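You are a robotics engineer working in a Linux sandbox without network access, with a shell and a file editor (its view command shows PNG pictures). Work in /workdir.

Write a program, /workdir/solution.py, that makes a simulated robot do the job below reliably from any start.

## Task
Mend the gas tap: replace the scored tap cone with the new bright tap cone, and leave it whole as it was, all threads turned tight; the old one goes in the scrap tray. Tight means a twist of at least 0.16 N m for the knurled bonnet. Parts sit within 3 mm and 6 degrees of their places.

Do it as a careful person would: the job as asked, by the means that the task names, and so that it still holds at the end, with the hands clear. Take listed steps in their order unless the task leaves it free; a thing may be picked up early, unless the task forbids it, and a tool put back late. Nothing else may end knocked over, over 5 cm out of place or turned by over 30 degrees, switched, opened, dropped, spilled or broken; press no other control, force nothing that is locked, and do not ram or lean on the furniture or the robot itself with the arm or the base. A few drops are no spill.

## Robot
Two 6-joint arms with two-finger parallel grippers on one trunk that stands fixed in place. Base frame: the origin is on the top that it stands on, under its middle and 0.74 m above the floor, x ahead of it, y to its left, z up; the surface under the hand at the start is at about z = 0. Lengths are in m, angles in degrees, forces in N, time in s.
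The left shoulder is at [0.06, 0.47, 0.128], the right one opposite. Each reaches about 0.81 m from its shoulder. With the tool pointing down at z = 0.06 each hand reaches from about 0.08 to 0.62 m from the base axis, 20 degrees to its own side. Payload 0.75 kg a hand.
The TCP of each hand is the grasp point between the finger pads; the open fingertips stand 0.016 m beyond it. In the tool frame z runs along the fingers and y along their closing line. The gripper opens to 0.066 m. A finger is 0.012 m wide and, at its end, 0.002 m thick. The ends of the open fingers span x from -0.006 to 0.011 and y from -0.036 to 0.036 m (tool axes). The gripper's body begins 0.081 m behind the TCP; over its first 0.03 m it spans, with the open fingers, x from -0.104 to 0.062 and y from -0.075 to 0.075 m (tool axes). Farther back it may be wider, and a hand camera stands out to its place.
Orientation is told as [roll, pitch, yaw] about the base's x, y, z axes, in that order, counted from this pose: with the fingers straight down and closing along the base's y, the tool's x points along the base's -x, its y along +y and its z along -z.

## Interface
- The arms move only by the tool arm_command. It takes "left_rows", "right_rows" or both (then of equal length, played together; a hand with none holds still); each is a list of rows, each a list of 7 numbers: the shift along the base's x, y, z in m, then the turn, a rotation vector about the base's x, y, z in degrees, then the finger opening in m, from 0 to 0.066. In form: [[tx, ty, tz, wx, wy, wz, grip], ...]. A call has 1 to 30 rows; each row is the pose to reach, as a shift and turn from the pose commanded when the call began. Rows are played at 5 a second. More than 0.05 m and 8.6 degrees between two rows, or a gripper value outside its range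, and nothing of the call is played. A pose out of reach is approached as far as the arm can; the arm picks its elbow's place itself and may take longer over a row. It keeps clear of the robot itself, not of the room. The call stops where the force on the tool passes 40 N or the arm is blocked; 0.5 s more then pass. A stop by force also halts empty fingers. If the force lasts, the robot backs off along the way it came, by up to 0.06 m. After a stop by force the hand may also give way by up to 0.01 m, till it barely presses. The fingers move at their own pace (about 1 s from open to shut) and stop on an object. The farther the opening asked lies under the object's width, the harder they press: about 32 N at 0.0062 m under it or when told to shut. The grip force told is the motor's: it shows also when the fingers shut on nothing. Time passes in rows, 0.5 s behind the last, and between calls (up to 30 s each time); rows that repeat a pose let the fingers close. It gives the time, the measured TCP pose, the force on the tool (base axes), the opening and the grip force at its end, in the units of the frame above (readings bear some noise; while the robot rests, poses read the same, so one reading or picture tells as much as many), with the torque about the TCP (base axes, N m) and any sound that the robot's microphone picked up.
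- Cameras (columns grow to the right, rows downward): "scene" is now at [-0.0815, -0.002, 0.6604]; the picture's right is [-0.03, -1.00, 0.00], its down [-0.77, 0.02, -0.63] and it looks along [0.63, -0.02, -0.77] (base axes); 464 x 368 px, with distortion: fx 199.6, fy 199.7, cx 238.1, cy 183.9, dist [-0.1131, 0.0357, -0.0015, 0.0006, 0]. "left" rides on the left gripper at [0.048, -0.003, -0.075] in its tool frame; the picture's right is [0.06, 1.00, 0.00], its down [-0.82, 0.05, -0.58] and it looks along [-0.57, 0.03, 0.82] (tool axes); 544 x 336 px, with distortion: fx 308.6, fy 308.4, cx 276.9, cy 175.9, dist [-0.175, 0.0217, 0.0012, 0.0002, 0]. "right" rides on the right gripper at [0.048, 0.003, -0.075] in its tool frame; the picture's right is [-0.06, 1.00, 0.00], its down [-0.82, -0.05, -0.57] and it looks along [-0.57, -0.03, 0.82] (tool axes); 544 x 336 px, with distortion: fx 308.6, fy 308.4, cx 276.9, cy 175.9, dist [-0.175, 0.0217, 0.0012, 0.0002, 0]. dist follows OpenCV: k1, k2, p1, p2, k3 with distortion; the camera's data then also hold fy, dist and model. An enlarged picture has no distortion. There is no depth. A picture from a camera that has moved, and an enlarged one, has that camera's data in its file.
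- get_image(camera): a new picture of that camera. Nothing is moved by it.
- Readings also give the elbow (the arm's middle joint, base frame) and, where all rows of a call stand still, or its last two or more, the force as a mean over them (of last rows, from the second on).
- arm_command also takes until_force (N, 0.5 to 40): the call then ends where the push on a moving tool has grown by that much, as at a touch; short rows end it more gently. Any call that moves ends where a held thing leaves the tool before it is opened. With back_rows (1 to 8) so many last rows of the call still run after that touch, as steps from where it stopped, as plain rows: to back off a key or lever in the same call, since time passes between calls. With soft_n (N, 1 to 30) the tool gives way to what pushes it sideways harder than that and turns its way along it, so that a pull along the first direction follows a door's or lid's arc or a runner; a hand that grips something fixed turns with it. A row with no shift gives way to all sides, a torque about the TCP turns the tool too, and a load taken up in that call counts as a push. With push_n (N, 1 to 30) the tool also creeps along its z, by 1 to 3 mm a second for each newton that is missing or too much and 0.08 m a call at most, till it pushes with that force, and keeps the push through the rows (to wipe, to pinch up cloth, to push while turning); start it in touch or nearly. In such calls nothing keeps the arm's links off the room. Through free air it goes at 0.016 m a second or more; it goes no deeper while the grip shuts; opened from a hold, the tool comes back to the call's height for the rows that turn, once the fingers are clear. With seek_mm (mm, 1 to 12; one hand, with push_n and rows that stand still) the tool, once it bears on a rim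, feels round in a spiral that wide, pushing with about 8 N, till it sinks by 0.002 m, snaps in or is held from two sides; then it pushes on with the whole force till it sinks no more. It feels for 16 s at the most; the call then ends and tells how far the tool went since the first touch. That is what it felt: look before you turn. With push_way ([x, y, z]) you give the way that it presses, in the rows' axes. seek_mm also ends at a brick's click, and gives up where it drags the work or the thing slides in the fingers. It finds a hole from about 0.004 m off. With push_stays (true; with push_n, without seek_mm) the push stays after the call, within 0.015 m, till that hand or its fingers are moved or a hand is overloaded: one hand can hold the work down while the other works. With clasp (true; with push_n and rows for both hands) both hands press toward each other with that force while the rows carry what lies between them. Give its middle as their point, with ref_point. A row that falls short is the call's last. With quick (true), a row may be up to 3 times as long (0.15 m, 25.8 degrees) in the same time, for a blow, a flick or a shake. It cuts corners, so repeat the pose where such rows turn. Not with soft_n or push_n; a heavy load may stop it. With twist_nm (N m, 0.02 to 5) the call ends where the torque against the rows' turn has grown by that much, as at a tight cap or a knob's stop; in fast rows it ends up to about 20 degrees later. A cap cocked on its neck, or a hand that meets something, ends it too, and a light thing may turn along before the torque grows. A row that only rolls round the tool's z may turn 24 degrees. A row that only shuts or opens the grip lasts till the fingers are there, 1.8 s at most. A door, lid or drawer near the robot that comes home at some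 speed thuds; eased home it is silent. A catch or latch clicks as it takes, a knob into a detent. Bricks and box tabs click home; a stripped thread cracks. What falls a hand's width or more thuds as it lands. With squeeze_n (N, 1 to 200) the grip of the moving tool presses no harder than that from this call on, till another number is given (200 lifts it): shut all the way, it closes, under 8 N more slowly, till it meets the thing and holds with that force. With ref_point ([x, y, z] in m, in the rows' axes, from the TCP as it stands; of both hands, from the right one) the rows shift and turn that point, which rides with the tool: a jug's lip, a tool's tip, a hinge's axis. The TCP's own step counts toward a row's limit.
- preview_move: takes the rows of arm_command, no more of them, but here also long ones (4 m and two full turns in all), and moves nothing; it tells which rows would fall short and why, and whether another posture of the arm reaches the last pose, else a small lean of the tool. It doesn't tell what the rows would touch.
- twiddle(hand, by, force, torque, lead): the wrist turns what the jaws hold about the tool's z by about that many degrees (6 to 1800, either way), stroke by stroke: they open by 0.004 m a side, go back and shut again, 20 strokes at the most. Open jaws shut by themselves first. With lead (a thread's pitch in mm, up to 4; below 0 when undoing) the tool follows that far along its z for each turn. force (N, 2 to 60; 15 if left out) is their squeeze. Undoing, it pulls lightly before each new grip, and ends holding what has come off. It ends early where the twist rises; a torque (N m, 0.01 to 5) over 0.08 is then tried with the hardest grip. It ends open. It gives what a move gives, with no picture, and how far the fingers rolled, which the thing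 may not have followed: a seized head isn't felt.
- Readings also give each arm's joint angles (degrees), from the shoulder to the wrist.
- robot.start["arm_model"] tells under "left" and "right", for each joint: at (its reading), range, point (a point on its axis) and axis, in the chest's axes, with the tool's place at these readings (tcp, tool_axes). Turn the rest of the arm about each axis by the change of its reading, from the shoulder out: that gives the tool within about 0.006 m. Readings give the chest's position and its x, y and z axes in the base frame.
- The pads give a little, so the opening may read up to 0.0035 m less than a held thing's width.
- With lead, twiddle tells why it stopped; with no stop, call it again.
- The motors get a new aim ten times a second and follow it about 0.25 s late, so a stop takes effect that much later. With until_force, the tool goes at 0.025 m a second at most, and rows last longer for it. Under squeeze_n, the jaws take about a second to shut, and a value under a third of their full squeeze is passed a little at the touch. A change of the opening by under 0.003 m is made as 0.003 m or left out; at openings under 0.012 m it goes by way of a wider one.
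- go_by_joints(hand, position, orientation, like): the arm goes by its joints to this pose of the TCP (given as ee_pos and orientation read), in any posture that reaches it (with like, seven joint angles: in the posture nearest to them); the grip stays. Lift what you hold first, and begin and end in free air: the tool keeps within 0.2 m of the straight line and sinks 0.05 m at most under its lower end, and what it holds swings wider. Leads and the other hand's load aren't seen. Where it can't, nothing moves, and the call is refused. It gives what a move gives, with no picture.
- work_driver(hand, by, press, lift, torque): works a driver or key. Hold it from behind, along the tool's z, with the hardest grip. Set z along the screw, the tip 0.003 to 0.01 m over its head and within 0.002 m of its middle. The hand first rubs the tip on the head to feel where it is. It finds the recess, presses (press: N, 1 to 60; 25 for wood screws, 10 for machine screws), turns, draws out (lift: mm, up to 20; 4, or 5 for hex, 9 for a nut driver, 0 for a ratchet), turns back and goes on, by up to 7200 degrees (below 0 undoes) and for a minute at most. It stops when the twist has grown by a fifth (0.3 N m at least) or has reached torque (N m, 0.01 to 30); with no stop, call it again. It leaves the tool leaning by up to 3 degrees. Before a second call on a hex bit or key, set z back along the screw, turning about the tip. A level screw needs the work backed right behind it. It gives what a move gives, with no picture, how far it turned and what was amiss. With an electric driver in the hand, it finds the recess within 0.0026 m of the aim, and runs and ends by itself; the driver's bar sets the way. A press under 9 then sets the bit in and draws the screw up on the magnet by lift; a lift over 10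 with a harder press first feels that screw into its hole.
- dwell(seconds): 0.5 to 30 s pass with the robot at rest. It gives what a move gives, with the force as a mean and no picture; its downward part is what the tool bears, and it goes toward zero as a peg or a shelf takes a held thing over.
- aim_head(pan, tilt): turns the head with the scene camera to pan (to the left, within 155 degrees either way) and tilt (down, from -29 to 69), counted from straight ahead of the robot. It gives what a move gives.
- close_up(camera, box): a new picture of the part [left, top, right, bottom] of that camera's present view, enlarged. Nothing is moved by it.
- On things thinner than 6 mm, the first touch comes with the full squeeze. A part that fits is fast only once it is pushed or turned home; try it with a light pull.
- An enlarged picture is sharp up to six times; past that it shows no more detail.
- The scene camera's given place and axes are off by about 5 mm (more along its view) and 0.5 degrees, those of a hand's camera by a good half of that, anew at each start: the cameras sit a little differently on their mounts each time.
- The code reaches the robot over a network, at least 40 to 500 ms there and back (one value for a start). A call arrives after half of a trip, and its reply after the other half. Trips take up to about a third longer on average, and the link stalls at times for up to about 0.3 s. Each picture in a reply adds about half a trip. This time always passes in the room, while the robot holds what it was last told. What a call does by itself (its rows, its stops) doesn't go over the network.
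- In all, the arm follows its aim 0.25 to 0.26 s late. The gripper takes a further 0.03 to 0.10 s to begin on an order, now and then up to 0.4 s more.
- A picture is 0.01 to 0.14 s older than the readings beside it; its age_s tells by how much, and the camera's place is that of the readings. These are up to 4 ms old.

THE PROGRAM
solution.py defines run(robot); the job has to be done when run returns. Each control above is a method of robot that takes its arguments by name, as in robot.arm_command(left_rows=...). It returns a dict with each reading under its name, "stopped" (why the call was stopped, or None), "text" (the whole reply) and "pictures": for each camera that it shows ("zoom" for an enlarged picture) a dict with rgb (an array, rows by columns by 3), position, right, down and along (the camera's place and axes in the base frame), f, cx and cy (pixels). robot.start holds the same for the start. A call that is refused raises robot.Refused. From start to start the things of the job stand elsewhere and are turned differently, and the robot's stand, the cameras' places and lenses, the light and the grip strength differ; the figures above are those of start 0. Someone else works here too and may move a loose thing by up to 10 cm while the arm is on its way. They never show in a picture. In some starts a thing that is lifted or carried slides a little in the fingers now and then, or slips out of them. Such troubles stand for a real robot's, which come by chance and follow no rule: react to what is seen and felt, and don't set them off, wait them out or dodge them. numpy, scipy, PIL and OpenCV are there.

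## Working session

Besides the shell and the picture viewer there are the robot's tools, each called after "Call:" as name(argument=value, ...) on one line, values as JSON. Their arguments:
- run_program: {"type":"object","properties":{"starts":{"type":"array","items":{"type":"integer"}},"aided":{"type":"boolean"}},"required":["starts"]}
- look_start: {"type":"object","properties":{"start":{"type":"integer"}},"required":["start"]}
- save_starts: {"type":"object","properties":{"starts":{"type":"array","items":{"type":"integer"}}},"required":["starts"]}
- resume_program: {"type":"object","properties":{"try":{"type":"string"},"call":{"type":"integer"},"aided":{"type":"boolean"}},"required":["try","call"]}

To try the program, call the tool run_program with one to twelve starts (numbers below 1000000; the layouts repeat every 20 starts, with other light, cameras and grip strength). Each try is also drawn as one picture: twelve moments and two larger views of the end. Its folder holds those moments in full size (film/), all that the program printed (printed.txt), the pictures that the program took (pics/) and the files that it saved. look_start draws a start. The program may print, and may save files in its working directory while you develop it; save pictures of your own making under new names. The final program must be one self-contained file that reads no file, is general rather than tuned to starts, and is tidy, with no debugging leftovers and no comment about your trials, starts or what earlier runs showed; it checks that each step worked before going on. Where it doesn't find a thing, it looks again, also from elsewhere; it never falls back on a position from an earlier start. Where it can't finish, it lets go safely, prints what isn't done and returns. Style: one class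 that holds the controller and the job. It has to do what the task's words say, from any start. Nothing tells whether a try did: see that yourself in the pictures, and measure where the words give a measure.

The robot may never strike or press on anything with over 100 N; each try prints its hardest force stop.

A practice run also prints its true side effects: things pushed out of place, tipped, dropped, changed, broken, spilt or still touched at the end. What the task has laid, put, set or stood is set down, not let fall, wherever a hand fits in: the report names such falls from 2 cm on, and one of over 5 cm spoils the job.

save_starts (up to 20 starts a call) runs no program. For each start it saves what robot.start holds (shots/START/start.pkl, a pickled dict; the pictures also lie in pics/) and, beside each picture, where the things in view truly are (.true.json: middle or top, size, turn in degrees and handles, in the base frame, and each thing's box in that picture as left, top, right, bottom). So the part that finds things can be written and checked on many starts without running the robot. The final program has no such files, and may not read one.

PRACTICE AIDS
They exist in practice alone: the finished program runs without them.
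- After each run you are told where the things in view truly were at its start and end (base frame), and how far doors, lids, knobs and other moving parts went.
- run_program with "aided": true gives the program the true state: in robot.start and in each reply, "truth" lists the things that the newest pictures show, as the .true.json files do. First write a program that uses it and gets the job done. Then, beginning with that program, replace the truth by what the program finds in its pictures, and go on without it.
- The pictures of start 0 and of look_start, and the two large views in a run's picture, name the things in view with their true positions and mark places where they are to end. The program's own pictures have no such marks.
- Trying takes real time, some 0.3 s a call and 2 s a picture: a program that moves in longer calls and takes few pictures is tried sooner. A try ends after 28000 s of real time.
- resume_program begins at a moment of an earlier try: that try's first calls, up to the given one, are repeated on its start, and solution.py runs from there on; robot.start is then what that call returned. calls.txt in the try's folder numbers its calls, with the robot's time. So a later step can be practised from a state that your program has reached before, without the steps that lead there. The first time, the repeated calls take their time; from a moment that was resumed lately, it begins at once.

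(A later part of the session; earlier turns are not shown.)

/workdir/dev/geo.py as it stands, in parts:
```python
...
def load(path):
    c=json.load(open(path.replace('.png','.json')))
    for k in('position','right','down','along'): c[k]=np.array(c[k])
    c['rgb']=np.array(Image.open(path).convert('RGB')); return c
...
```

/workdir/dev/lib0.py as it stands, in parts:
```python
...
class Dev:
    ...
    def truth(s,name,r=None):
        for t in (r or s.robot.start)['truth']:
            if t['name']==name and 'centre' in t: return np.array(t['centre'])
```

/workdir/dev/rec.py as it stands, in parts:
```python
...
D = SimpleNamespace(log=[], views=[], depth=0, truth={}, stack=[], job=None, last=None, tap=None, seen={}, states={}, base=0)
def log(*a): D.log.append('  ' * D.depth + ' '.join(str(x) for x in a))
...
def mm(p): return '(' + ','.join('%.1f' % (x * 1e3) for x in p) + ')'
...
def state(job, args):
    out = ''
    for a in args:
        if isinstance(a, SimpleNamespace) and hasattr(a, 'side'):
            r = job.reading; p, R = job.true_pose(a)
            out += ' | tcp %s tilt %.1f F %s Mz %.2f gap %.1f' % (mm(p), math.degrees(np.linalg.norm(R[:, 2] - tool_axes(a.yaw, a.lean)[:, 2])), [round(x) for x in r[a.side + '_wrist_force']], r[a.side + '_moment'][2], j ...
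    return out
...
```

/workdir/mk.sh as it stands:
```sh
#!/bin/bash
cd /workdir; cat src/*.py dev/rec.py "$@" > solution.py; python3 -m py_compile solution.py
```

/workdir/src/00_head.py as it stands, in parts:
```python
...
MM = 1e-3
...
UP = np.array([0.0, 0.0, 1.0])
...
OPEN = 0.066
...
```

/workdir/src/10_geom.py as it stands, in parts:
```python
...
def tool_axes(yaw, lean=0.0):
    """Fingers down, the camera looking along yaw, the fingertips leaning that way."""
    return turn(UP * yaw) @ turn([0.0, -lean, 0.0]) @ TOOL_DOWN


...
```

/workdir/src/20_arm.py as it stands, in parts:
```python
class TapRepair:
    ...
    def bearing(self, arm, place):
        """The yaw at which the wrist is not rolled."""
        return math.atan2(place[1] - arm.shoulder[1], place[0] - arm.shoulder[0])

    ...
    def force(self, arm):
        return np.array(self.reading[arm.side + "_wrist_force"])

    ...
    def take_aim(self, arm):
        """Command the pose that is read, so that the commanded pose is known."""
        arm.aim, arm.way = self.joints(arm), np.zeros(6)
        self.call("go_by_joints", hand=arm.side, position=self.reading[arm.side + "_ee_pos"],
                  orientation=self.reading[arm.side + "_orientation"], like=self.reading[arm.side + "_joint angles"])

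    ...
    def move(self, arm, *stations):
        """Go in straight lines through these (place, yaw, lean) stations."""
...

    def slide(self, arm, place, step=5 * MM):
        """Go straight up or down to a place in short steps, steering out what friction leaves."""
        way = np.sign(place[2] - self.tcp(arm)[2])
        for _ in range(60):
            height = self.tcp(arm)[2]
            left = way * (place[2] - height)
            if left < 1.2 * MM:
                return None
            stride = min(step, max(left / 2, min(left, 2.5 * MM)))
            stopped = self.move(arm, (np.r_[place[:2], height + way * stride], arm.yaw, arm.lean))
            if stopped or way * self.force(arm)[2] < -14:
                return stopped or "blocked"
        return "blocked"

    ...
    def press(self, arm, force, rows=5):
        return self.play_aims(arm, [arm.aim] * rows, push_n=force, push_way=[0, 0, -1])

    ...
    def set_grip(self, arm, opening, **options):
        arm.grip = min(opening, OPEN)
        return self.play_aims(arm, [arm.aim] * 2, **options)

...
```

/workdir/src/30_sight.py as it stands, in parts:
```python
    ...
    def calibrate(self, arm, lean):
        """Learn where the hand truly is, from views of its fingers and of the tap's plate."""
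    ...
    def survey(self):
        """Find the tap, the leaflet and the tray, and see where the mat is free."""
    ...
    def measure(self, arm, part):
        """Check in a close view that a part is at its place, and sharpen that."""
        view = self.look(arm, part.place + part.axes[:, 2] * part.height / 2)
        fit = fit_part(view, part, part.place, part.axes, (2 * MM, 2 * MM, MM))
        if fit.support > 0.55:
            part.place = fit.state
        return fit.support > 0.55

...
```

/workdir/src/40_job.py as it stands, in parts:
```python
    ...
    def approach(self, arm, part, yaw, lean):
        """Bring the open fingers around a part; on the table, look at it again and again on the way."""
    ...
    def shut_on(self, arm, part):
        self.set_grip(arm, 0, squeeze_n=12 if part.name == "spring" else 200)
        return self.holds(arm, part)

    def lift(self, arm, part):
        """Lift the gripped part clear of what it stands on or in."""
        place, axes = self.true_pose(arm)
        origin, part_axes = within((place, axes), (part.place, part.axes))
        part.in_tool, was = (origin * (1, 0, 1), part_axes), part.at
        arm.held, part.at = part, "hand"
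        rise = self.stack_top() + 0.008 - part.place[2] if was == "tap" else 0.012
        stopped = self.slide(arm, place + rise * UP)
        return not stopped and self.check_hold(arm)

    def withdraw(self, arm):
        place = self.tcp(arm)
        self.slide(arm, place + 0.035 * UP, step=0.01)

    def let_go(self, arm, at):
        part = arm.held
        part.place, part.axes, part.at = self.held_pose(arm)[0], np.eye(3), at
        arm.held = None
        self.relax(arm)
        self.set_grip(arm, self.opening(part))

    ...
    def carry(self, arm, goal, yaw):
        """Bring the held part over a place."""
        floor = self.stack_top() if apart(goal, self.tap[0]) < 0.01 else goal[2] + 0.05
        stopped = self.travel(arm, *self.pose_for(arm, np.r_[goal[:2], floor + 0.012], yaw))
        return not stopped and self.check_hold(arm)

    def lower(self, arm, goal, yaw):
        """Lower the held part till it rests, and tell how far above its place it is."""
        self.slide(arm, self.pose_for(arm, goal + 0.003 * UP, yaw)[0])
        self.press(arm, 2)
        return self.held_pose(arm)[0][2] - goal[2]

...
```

View /tmp/m.png

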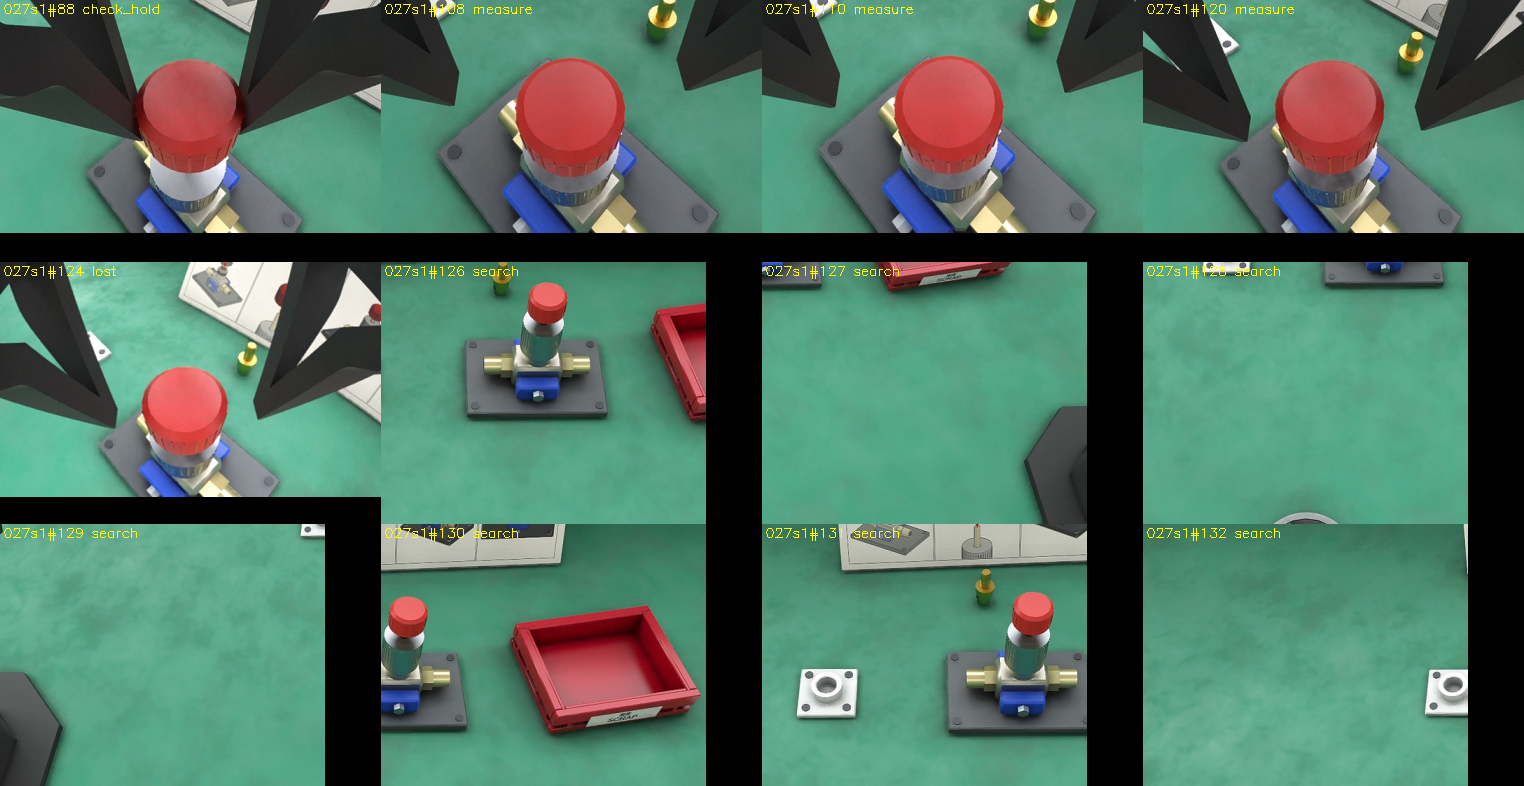

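```bash
cd /workdir; python3 - <<'E'
p='src/20_arm.py'; s=open(p).read()
s=s.replace("def slide(self, arm, place, step=5 * MM):","def slide(self, arm, place, step=5 * MM, most=14):").replace("self.force(arm)[2] < -14","self.force(arm)[2] < -most")
open(p,'w').write(s)
p='src/40_job.py'; s=open(p).read()
s=s.replace("stopped = self.slide(arm, place + rise * UP)","stopped = self.slide(arm, place + rise * UP, most=32 if part.name == \"knob\" else 14)")
open(p,'w').write(s)
E
cat > dev/x3.py <<'E'
MORE=('move',)
def experiment(job):
    for arm in job.arms: job.take_aim(arm)
    job.survey(); arm=job.main; job.calibrate(arm, 0.0); part=job.parts['knob']; yaw=job.bearing(arm,job.tap[0]); goal=job.tap[0]+part.seat*UP
    for k in range(6):
        job.approach(arm,part,yaw,0.0); job.shut_on(arm,part); n0=len(job.robot.log); ok=job.lift(arm,part)
        log('PULL',ok,[(round(r[arm.side+'_wrist_force'][2]),r.get('heard') or '') for n,_,r in job.robot.log[n0:] if 'left_ee_pos' in r])
        job.carry(arm,goal,yaw); job.lower(arm,goal,yaw); job.heard=''
        if k%2:
            job.let_go(arm,'tap'); job.withdraw(arm); job.set_grip(arm,0.004)
            top=goal+(part.height+0.016)*UP-tool_axes(yaw)@(0.003,0,0); job.move(arm,(top+0.012*UP,yaw,0.0)); job.slide(arm,top+0.003*UP); job.press(arm,2)
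        for n in (20,25,30):
            job.press(arm,n,rows=8); log('PUSH','tips' if k%2 else 'grip',n,job.heard,state(job,[arm]))
            if job.heard: break
        if not k%2: job.let_go(arm,'tap')
        job.withdraw(arm); job.set_grip(arm,OPEN); job.measure(arm,part); log('PUSH end',D.truth.get('tap knob')['centre'],mm(part.place-goal))
E
./mk.sh dev/x3.py
```

```text
(no output)
```

Call:
run_program(starts=[0,1,2,9], aided=true)

```text
start 0: the program ran to its end; ended at 370 s after 311 calls; force stops 0; side effects: none; picture: runs/028_start0/film.png
truly, at the start (base frame, m): bright tap cone middle [0.42, 0.033, 0.024], turned -86.0 degrees; knurled bonnet middle [0.33, 0.05, 0.079], turned -90.0 degrees; tap knob middle [0.33, 0.05, 0.127], turned -90.0 degrees; scrap tray top [0.313, -0.21, 0.006], turned -57.0 degrees; scrap tray middle [0.313, -0.21, 0.018], turned -57.0 degrees; leaflet middle [0.564, 0.106, 0.133], turned -92.0 degrees
truly, at the end (base frame, m): bright tap cone middle [0.42, 0.033, 0.024], turned -86.0 degrees; knurled bonnet middle [0.33, 0.05, 0.079], turned -90.0 degrees; tap knob middle [0.33, 0.05, 0.127], turned -82.0 degrees; scrap tray top [0.313, -0.21, 0.006], turned -57.0 degrees; leaflet middle [0.564, 0.106, 0.133], turned -92.0 degrees; scrap tray middle [0.313, -0.21, 0.018], turned -57.0 degrees
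done 369.0

start 1: the program ran to its end; ended at 281 s after 315 calls; force stops 0; side effects: none; picture: runs/028_start1/film.png
truly, at the start (base frame, m): bright tap cone middle [0.51, -0.07, 0.024], turned -59.0 degrees; knurled bonnet middle [0.38, -0.1, 0.079], turned -90.0 degrees; tap knob middle [0.38, -0.1, 0.127], turned -90.0 degrees; scrap tray top [0.401, -0.329, 0.006], turned -80.0 degrees; scrap tray middle [0.401, -0.329, 0.018], turned -80.0 degrees; leaflet middle [0.663, -0.11, 0.133], turned -87.0 degrees
truly, at the end (base frame, m): bright tap cone middle [0.51, -0.07, 0.024], turned -59.0 degrees; knurled bonnet middle [0.38, -0.1, 0.079], turned -90.0 degrees; tap knob middle [0.38, -0.1, 0.127], turned -95.0 degrees; scrap tray top [0.401, -0.329, 0.006], turned -80.0 degrees; leaflet middle [0.663, -0.11, 0.133], turned -87.0 degrees; scrap tray middle [0.401, -0.329, 0.018], turned -80.0 degrees
done 281.2

start 2: the program ran to its end; ended at 275 s after 315 calls; force stops 0; side effects: none; picture: runs/028_start2/film.png
truly, at the start (base frame, m): bright tap cone middle [0.312, 0.092, 0.024], turned 94.0 degrees; knurled bonnet middle [0.28, -0.05, 0.079], turned -90.0 degrees; tap knob middle [0.28, -0.05, 0.127], turned -90.0 degrees; scrap tray top [0.317, -0.316, 0.006], turned -85.0 degrees; scrap tray middle [0.317, -0.316, 0.018], turned -85.0 degrees; leaflet middle [0.536, -0.022, 0.133], turned -82.0 degrees
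truly, at the end (base frame, m): bright tap cone middle [0.312, 0.092, 0.024], turned 94.0 degrees; knurled bonnet middle [0.28, -0.05, 0.079], turned -90.0 degrees; tap knob middle [0.28, -0.05, 0.127], turned -91.0 degrees; scrap tray top [0.317, -0.316, 0.006], turned -85.0 degrees; leaflet middle [0.536, -0.022, 0.133], turned -82.0 degrees; scrap tray middle [0.317, -0.316, 0.018], turned -85.0 degrees
done 274.9

start 9: the program ran to its end; ended at 146 s after 127 calls; force stops 0; side effects: none; picture: runs/028_start9/film.png
truly, at the start (base frame, m): bright tap cone middle [0.212, 0.16, 0.024], turned 60.0 degrees; knurled bonnet middle [0.33, 0.0, 0.079], turned -90.0 degrees; tap knob middle [0.33, 0.0, 0.127], turned -90.0 degrees; scrap tray top [0.316, -0.194, 0.006], turned -97.0 degrees; scrap tray middle [0.316, -0.194, 0.018], turned -97.0 degrees; leaflet middle [0.605, 0.013, 0.133], turned -92.0 degrees
truly, at the end (base frame, m): bright tap cone middle [0.212, 0.16, 0.024], turned 60.0 degrees; knurled bonnet middle [0.33, 0.0, 0.079], turned -90.0 degrees; tap knob middle [0.33, 0.0, 0.127], turned -90.0 degrees; scrap tray top [0.316, -0.194, 0.006], turned -97.0 degrees; scrap tray middle [0.316, -0.194, 0.018], turned -97.0 degrees; leaflet middle [0.605, 0.013, 0.133], turned -92.0 degrees
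 lean), (place, yaw, lean))
                     ^^^^^^^^^^^^^^^^^^^^^^^^^^^^^^^^^^^^^^^^^^^^^^^^^^^^^^^^^^^^^^^^^^^^^^^^^
  File "solution.py", line 616, in move
    return self.follow(arm, poses)
           ~~~~~~~~~~~^^^^^^^^^^^^
  File "solution.py", line 584, in follow
    raise RuntimeError(f"a place is out of the {arm.side} arm's reach")
RuntimeError: a place is out of the left arm's reach
```

```bash
cd /workdir; for s in 0 1 2 9; do grep -h 'PULL\|PUSH\|Error' runs/028_start$s/log.txt | cut -c1-150; echo; done
```

```text
PULL True [(-3, 'pop'), (-4, ''), (-3, ''), (-4, ''), (-4, ''), (-4, '')]
PUSH grip 20 snap  | tcp (336.3,49.2,136.6) tilt 1.8 F [-1, 2, 11] Mz -0.04 gap 34.8
PUSH end [0.33, 0.05, 0.127] (-0.5,0.7,-0.6)
PULL True [(-16, ''), (-14, ''), (-4, 'pop'), (-5, ''), (-5, '')]
PUSH tips 20 snap  | tcp (335.9,49.2,154.8) tilt 2.1 F [0, 2, 12] Mz 0.02 gap 4.2
PUSH end [0.33, 0.05, 0.127] (-0.4,0.1,-0.3)
PULL True [(-13, ''), (-4, 'pop'), (-6, ''), (-3, ''), (-4, ''), (-4, '')]
PUSH grip 20 snap  | tcp (336.1,49.7,134.9) tilt 0.9 F [-1, 1, 11] Mz 0.04 gap 33.3
PUSH end [0.33, 0.05, 0.127] (-0.6,0.1,-0.5)
PULL True [(-13, ''), (-18, ''), (-4, 'pop'), (-5, ''), (-5, ''), (-4, '')]
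PUSH tips 20 snap  | tcp (336.7,49.9,155.0) tilt 2.2 F [-2, 3, 11] Mz -0.02 gap 3.0
PUSH end [0.33, 0.05, 0.127] (-0.4,0.3,-0.5)
PULL True [(-16, ''), (-5, 'pop'), (-2, ''), (-5, ''), (-5, '')]
PUSH grip 20 snap  | tcp (336.4,49.3,134.6) tilt 1.0 F [-1, 2, 11] Mz 0.03 gap 33.0
PUSH end [0.33, 0.05, 0.127] (-0.7,0.2,-0.6)
PULL True [(0, ''), (-14, ''), (-5, 'pop'), (-5, ''), (-4, '')]
PUSH tips 20 snap  | tcp (337.2,49.9,154.7) tilt 1.4 F [-1, 2, 11] Mz -0.03 gap 3.9
PUSH end [0.33, 0.05, 0.127] (-0.3,0.5,-0.0)

PULL True [(-4, 'pop'), (-5, ''), (-4, ''), (-4, ''), (-3, ''), (-5, ''), (-6, '')]
PUSH grip 20 snap  | tcp (384.0,-95.8,137.8) tilt 1.4 F [-2, -2, 11] Mz 0.00 gap 35.0
PUSH end [0.38, -0.1, 0.127] (0.2,2.5,-1.2)
PULL True [(-12, ''), (-16, ''), (-5, 'pop'), (-5, ''), (-4, ''), (-4, '')]
PUSH tips 20 snap  | tcp (385.2,-95.5,154.8) tilt 1.3 F [-1, 0, 12] Mz 0.01 gap 4.6
PUSH end [0.38, -0.1, 0.127] (-0.8,-0.1,-0.0)
PULL True [(-23, ''), (-5, 'pop'), (-5, ''), (-3, ''), (-5, ''), (-3, '')]
PUSH grip 20 snap  | tcp (384.8,-94.9,136.8) tilt 1.5 F [-1, -1, 11] Mz -0.03 gap 35.0
PUSH end [0.38, -0.1, 0.127] (0.2,2.5,-0.8)
PULL True [(0, ''), (-8, ''), (-1, 'pop'), (-5, ''), (-3, ''), (-4, '')]
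PUSH tips 20 snap  | tcp (385.7,-95.9,155.0) tilt 1.4 F [-2, -1, 11] Mz 0.05 gap 4.8
PUSH end [0.38, -0.1, 0.127] (-1.0,-0.1,-0.2)
PULL True [(-4, 'pop'), (-4, ''), (-5, ''), (-5, '')]
PUSH grip 20 snap  | tcp (383.7,-96.0,134.8) tilt 1.3 F [-2, -2, 11] Mz 0.02 gap 34.6
PUSH end [0.38, -0.1, 0.127] (-0.8,-0.1,-0.1)
PULL True [(-14, ''), (-16, ''), (-5, 'pop'), (-5, ''), (-4, ''), (-5, '')]
PUSH tips 20 snap  | tcp (385.6,-95.9,154.9) tilt 1.4 F [0, 0, 13] Mz 0.03 gap 4.1
PUSH end [0.38, -0.1, 0.127] (-0.9,0.1,-0.2)

PULL True [(-4, 'pop'), (-4, ''), (-4, ''), (-4, ''), (-4, ''), (-4, '')]
PUSH grip 20 snap  | tcp (286.3,-46.5,135.3) tilt 1.0 F [-2, -2, 11] Mz -0.01 gap 33.2
PUSH end [0.28, -0.05, 0.127] (-1.4,-0.5,-0.7)
PULL True [(-19, ''), (-5, 'pop'), (-4, ''), (-4, ''), (-5, ''), (-4, '')]
PUSH tips 20 snap  | tcp (287.7,-45.5,155.1) tilt 2.3 F [-2, -1, 11] Mz 0.01 gap 4.4
PUSH end [0.28, -0.05, 0.127] (-1.0,-0.2,-0.8)
PULL True [(-13, ''), (-6, 'pop'), (-4, ''), (-4, ''), (-5, ''), (-3, '')]
PUSH grip 20 snap  | tcp (286.9,-45.7,134.9) tilt 1.1 F [-1, -2, 10] Mz 0.01 gap 33.0
PUSH end [0.28, -0.049, 0.127] (-1.5,-0.1,-1.0)
PULL True [(-14, ''), (-5, 'pop'), (-5, ''), (-4, ''), (-5, ''), (-5, '')]
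PUSH tips 20 snap  | tcp (287.8,-45.3,154.9) tilt 1.5 F [-2, -1, 10] Mz 0.00 gap 3.6
PUSH end [0.28, -0.05, 0.127] (-1.1,-0.2,-1.0)
PULL True [(0, ''), (-5, 'pop'), (-4, ''), (-3, ''), (-3, ''), (-4, ''), (-3, '')]
PUSH grip 20 snap  | tcp (286.4,-45.0,136.9) tilt 1.0 F [-2, -2, 11] Mz 0.01 gap 34.4
PUSH end [0.28, -0.05, 0.127] (-1.1,-0.5,-0.8)
PULL True [(-21, ''), (-5, 'pop'), (-4, ''), (-5, ''), (-3, '')]
PUSH tips 20 snap  | tcp (287.1,-45.5,154.7) tilt 0.7 F [-2, -2, 10] Mz -0.01 gap 4.0
PUSH end [0.28, -0.05, 0.127] (-1.4,-2.7,11.8)

PULL True [(-4, 'pop'), (-4, ''), (-5, ''), (-4, '')]
PUSH grip 20 snap  | tcp (333.5,-6.9,136.5) tilt 1.7 F [-2, 2, 11] Mz 0.00 gap 34.6
PUSH end [0.33, 0.0, 0.127] (-0.3,0.5,-0.9)
PULL True [(-2, ''), (-6, ''), (-7, ''), (0, ''), (0, ''), (-1, ''), (-4, 'pop'), (-5, '')]
PUSH tips 20 snap  | tcp (334.8,-6.8,154.3) tilt 2.5 F [-2, 1, 11] Mz -0.01 gap 4.1
PUSH end [0.33, 0.0, 0.127] (0.1,-0.1,-0.4)
    raise RuntimeError(f"a place is out of the {arm.side} arm's reach")
RuntimeError: a place is out of the left arm's reach
```

```bash
cd /workdir; grep -v '^ *\.match\|^ *\.align\|calibrate_' runs/028_start9/log.txt | cut -c1-200 | grep -B14 '^Traceback'; grep '^calibrate\|^survey' runs/028_start9/log.txt; python3 - <<'E'
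import pickle
L=pickle.load(open('runs/028_start9/calls.pkl','rb'))
for i,(n,k,r) in list(enumerate(L))[-14:]:
    if 'left_ee_pos' in r: print(i,n,r['left_ee_pos'],r['left_joint angles'],r['left_wrist_force'])
import numpy as np
print(np.sort([r['left_joint angles'][3] for n,k,r in L if 'left_ee_pos' in r])[:40])
E
```

```text
  slide[81] l (333.5,-5.9,140.6) -> None | tcp (333.9,-5.8,141.7) tilt 0.2 F [8, -14, 2] Mz -0.02 gap 34.3
  press[88] l 2 -> None | tcp (333.4,-5.3,138.5) tilt 0.5 F [-2, 3, 4] Mz 0.02 gap 34.3
let_go[90] l tap -> None | tcp (333.8,-6.9,141.9) tilt 1.0 F [-5, 8, -4] Mz -0.01 gap 64.3
slide[92] l (333.8,-6.9,176.9) -> None | tcp (333.9,-7.0,176.1) tilt 0.2 F [-7, 12, -5] Mz -0.03 gap 64.3
slide[99] l (333.9,-6.7,157.0) -> None | tcp (334.0,-6.9,156.5) tilt 0.2 F [8, -14, 4] Mz 0.00 gap 4.1
press[103] l 2 -> None | tcp (334.2,-6.3,155.5) tilt 0.6 F [-1, 2, 5] Mz 0.03 gap 4.1
press[105] l 20 -> None | tcp (334.8,-6.8,154.3) tilt 2.5 F [-2, 1, 11] Mz -0.01 gap 4.1
  !! call 105 t 123.2  snap
PUSH tips 20 snap  | tcp (334.8,-6.8,154.3) tilt 2.5 F [-2, 1, 11] Mz -0.01 gap 4.1
slide[107] l (334.8,-6.8,189.3) -> None | tcp (333.5,-5.3,205.5) tilt 2.2 F [-1, 2, 0] Mz 0.03 gap 4.1
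measure[127] l knob -> True | truth-est (-0.1,0.1,0.4) tilt 0 yaw -90.0
  .fit_part fit 0.88/111
PUSH end [0.33, 0.0, 0.127] (0.1,-0.1,-0.4)
approach[128] l knob -1.05 0 ...
Traceback (most recent call last):
survey[3]  -> None tap (332.4,-4.1,0.0) -0.5 true (330.0,0.0,0.0) tray [(318.0,-198.0,0.0) []] leaf [(516.4,11.9,0.0) []] free 1961 main left
calibrate[9] l 0 -> None [ 1.51  0.16  0.06 -3.79 -1.12 -0.17][-1.77 -1.58  0.53  0.52 -2.82]
114 arm_command [0.334, 0.001, 0.1792] [58.4, 48.0, 0.0, 23.7, 3.8, 109.7, 0.0] [7.5, -11.3, 3.1]
115 arm_command [0.3346, 0.0002, 0.1819] [58.4, 49.0, 0.0, 21.2, 3.8, 110.9, 0.0] [0.3, -0.6, 3.4]
116 arm_command [0.335, 0.0, 0.1743] [58.4, 52.0, 0.0, 17.0, 3.8, 113.5, 0.1] [1.4, -3.8, 1.8]
117 arm_command [0.3343, 0.0003, 0.1778] [58.4, 50.0, 0.0, 20.2, 3.8, 111.7, 0.1] [1.8, -5.1, -1.0]
118 arm_command [0.334, 0.0013, 0.1887] [58.4, 49.8, 0.0, 18.4, 3.8, 112.7, 0.1] [0.3, 1.5, -2.6]
119 arm_command [0.3345, 0.0, 0.1868] [58.4, 50.1, 0.0, 18.0, 3.8, 112.6, -0.1] [-4.4, 7.6, -1.6]
120 arm_command [0.3348, -0.0, 0.1715] [58.4, 50.6, 0.0, 20.2, 3.7, 111.7, -0.1] [3.7, -6.9, 2.4]
121 arm_command [0.3334, 0.0016, 0.1783] [58.4, 48.2, 0.0, 23.5, 3.7, 110.0, -0.1] [6.6, -11.0, 4.3]
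122 arm_command [0.3337, -0.0002, 0.1808] [58.4, 49.1, 0.0, 21.3, 3.9, 110.8, 0.0] [-4.8, 8.8, -3.0]
123 arm_command [0.334, -0.0005, 0.1798] [58.4, 49.3, 0.0, 21.1, 4.0, 110.9, 0.0] [1.3, -3.8, 2.2]
124 arm_command [0.3336, 0.0002, 0.1803] [58.4, 49.6, 0.0, 20.4, 3.9, 111.6, 0.0] [1.6, -2.8, 2.7]
125 arm_command [0.3328, 0.0021, 0.2076] [58.4, 50.5, 0.0, 13.0, 3.9, 115.3, 0.2] [-1.3, 2.1, -0.2]
126 arm_command [0.333, 0.0024, 0.2076] [58.4, 50.5, 0.0, 13.0, 3.8, 115.4, 0.2] [-1.5, 0.8, 0.5]
[13.  13.  17.  18.  18.4 18.8 19.2 20.2 20.2 20.4 20.9 21.1 21.1 21.2
 21.3 22.5 23.5 23.7 25.5 26.7 26.8 27.5 27.9 28.  28.3 29.2 29.7 29.7
 30.1 30.6 31.4 32.  32.5 32.9 33.1 33.2 33.4 33.8 33.8 34.1]
```

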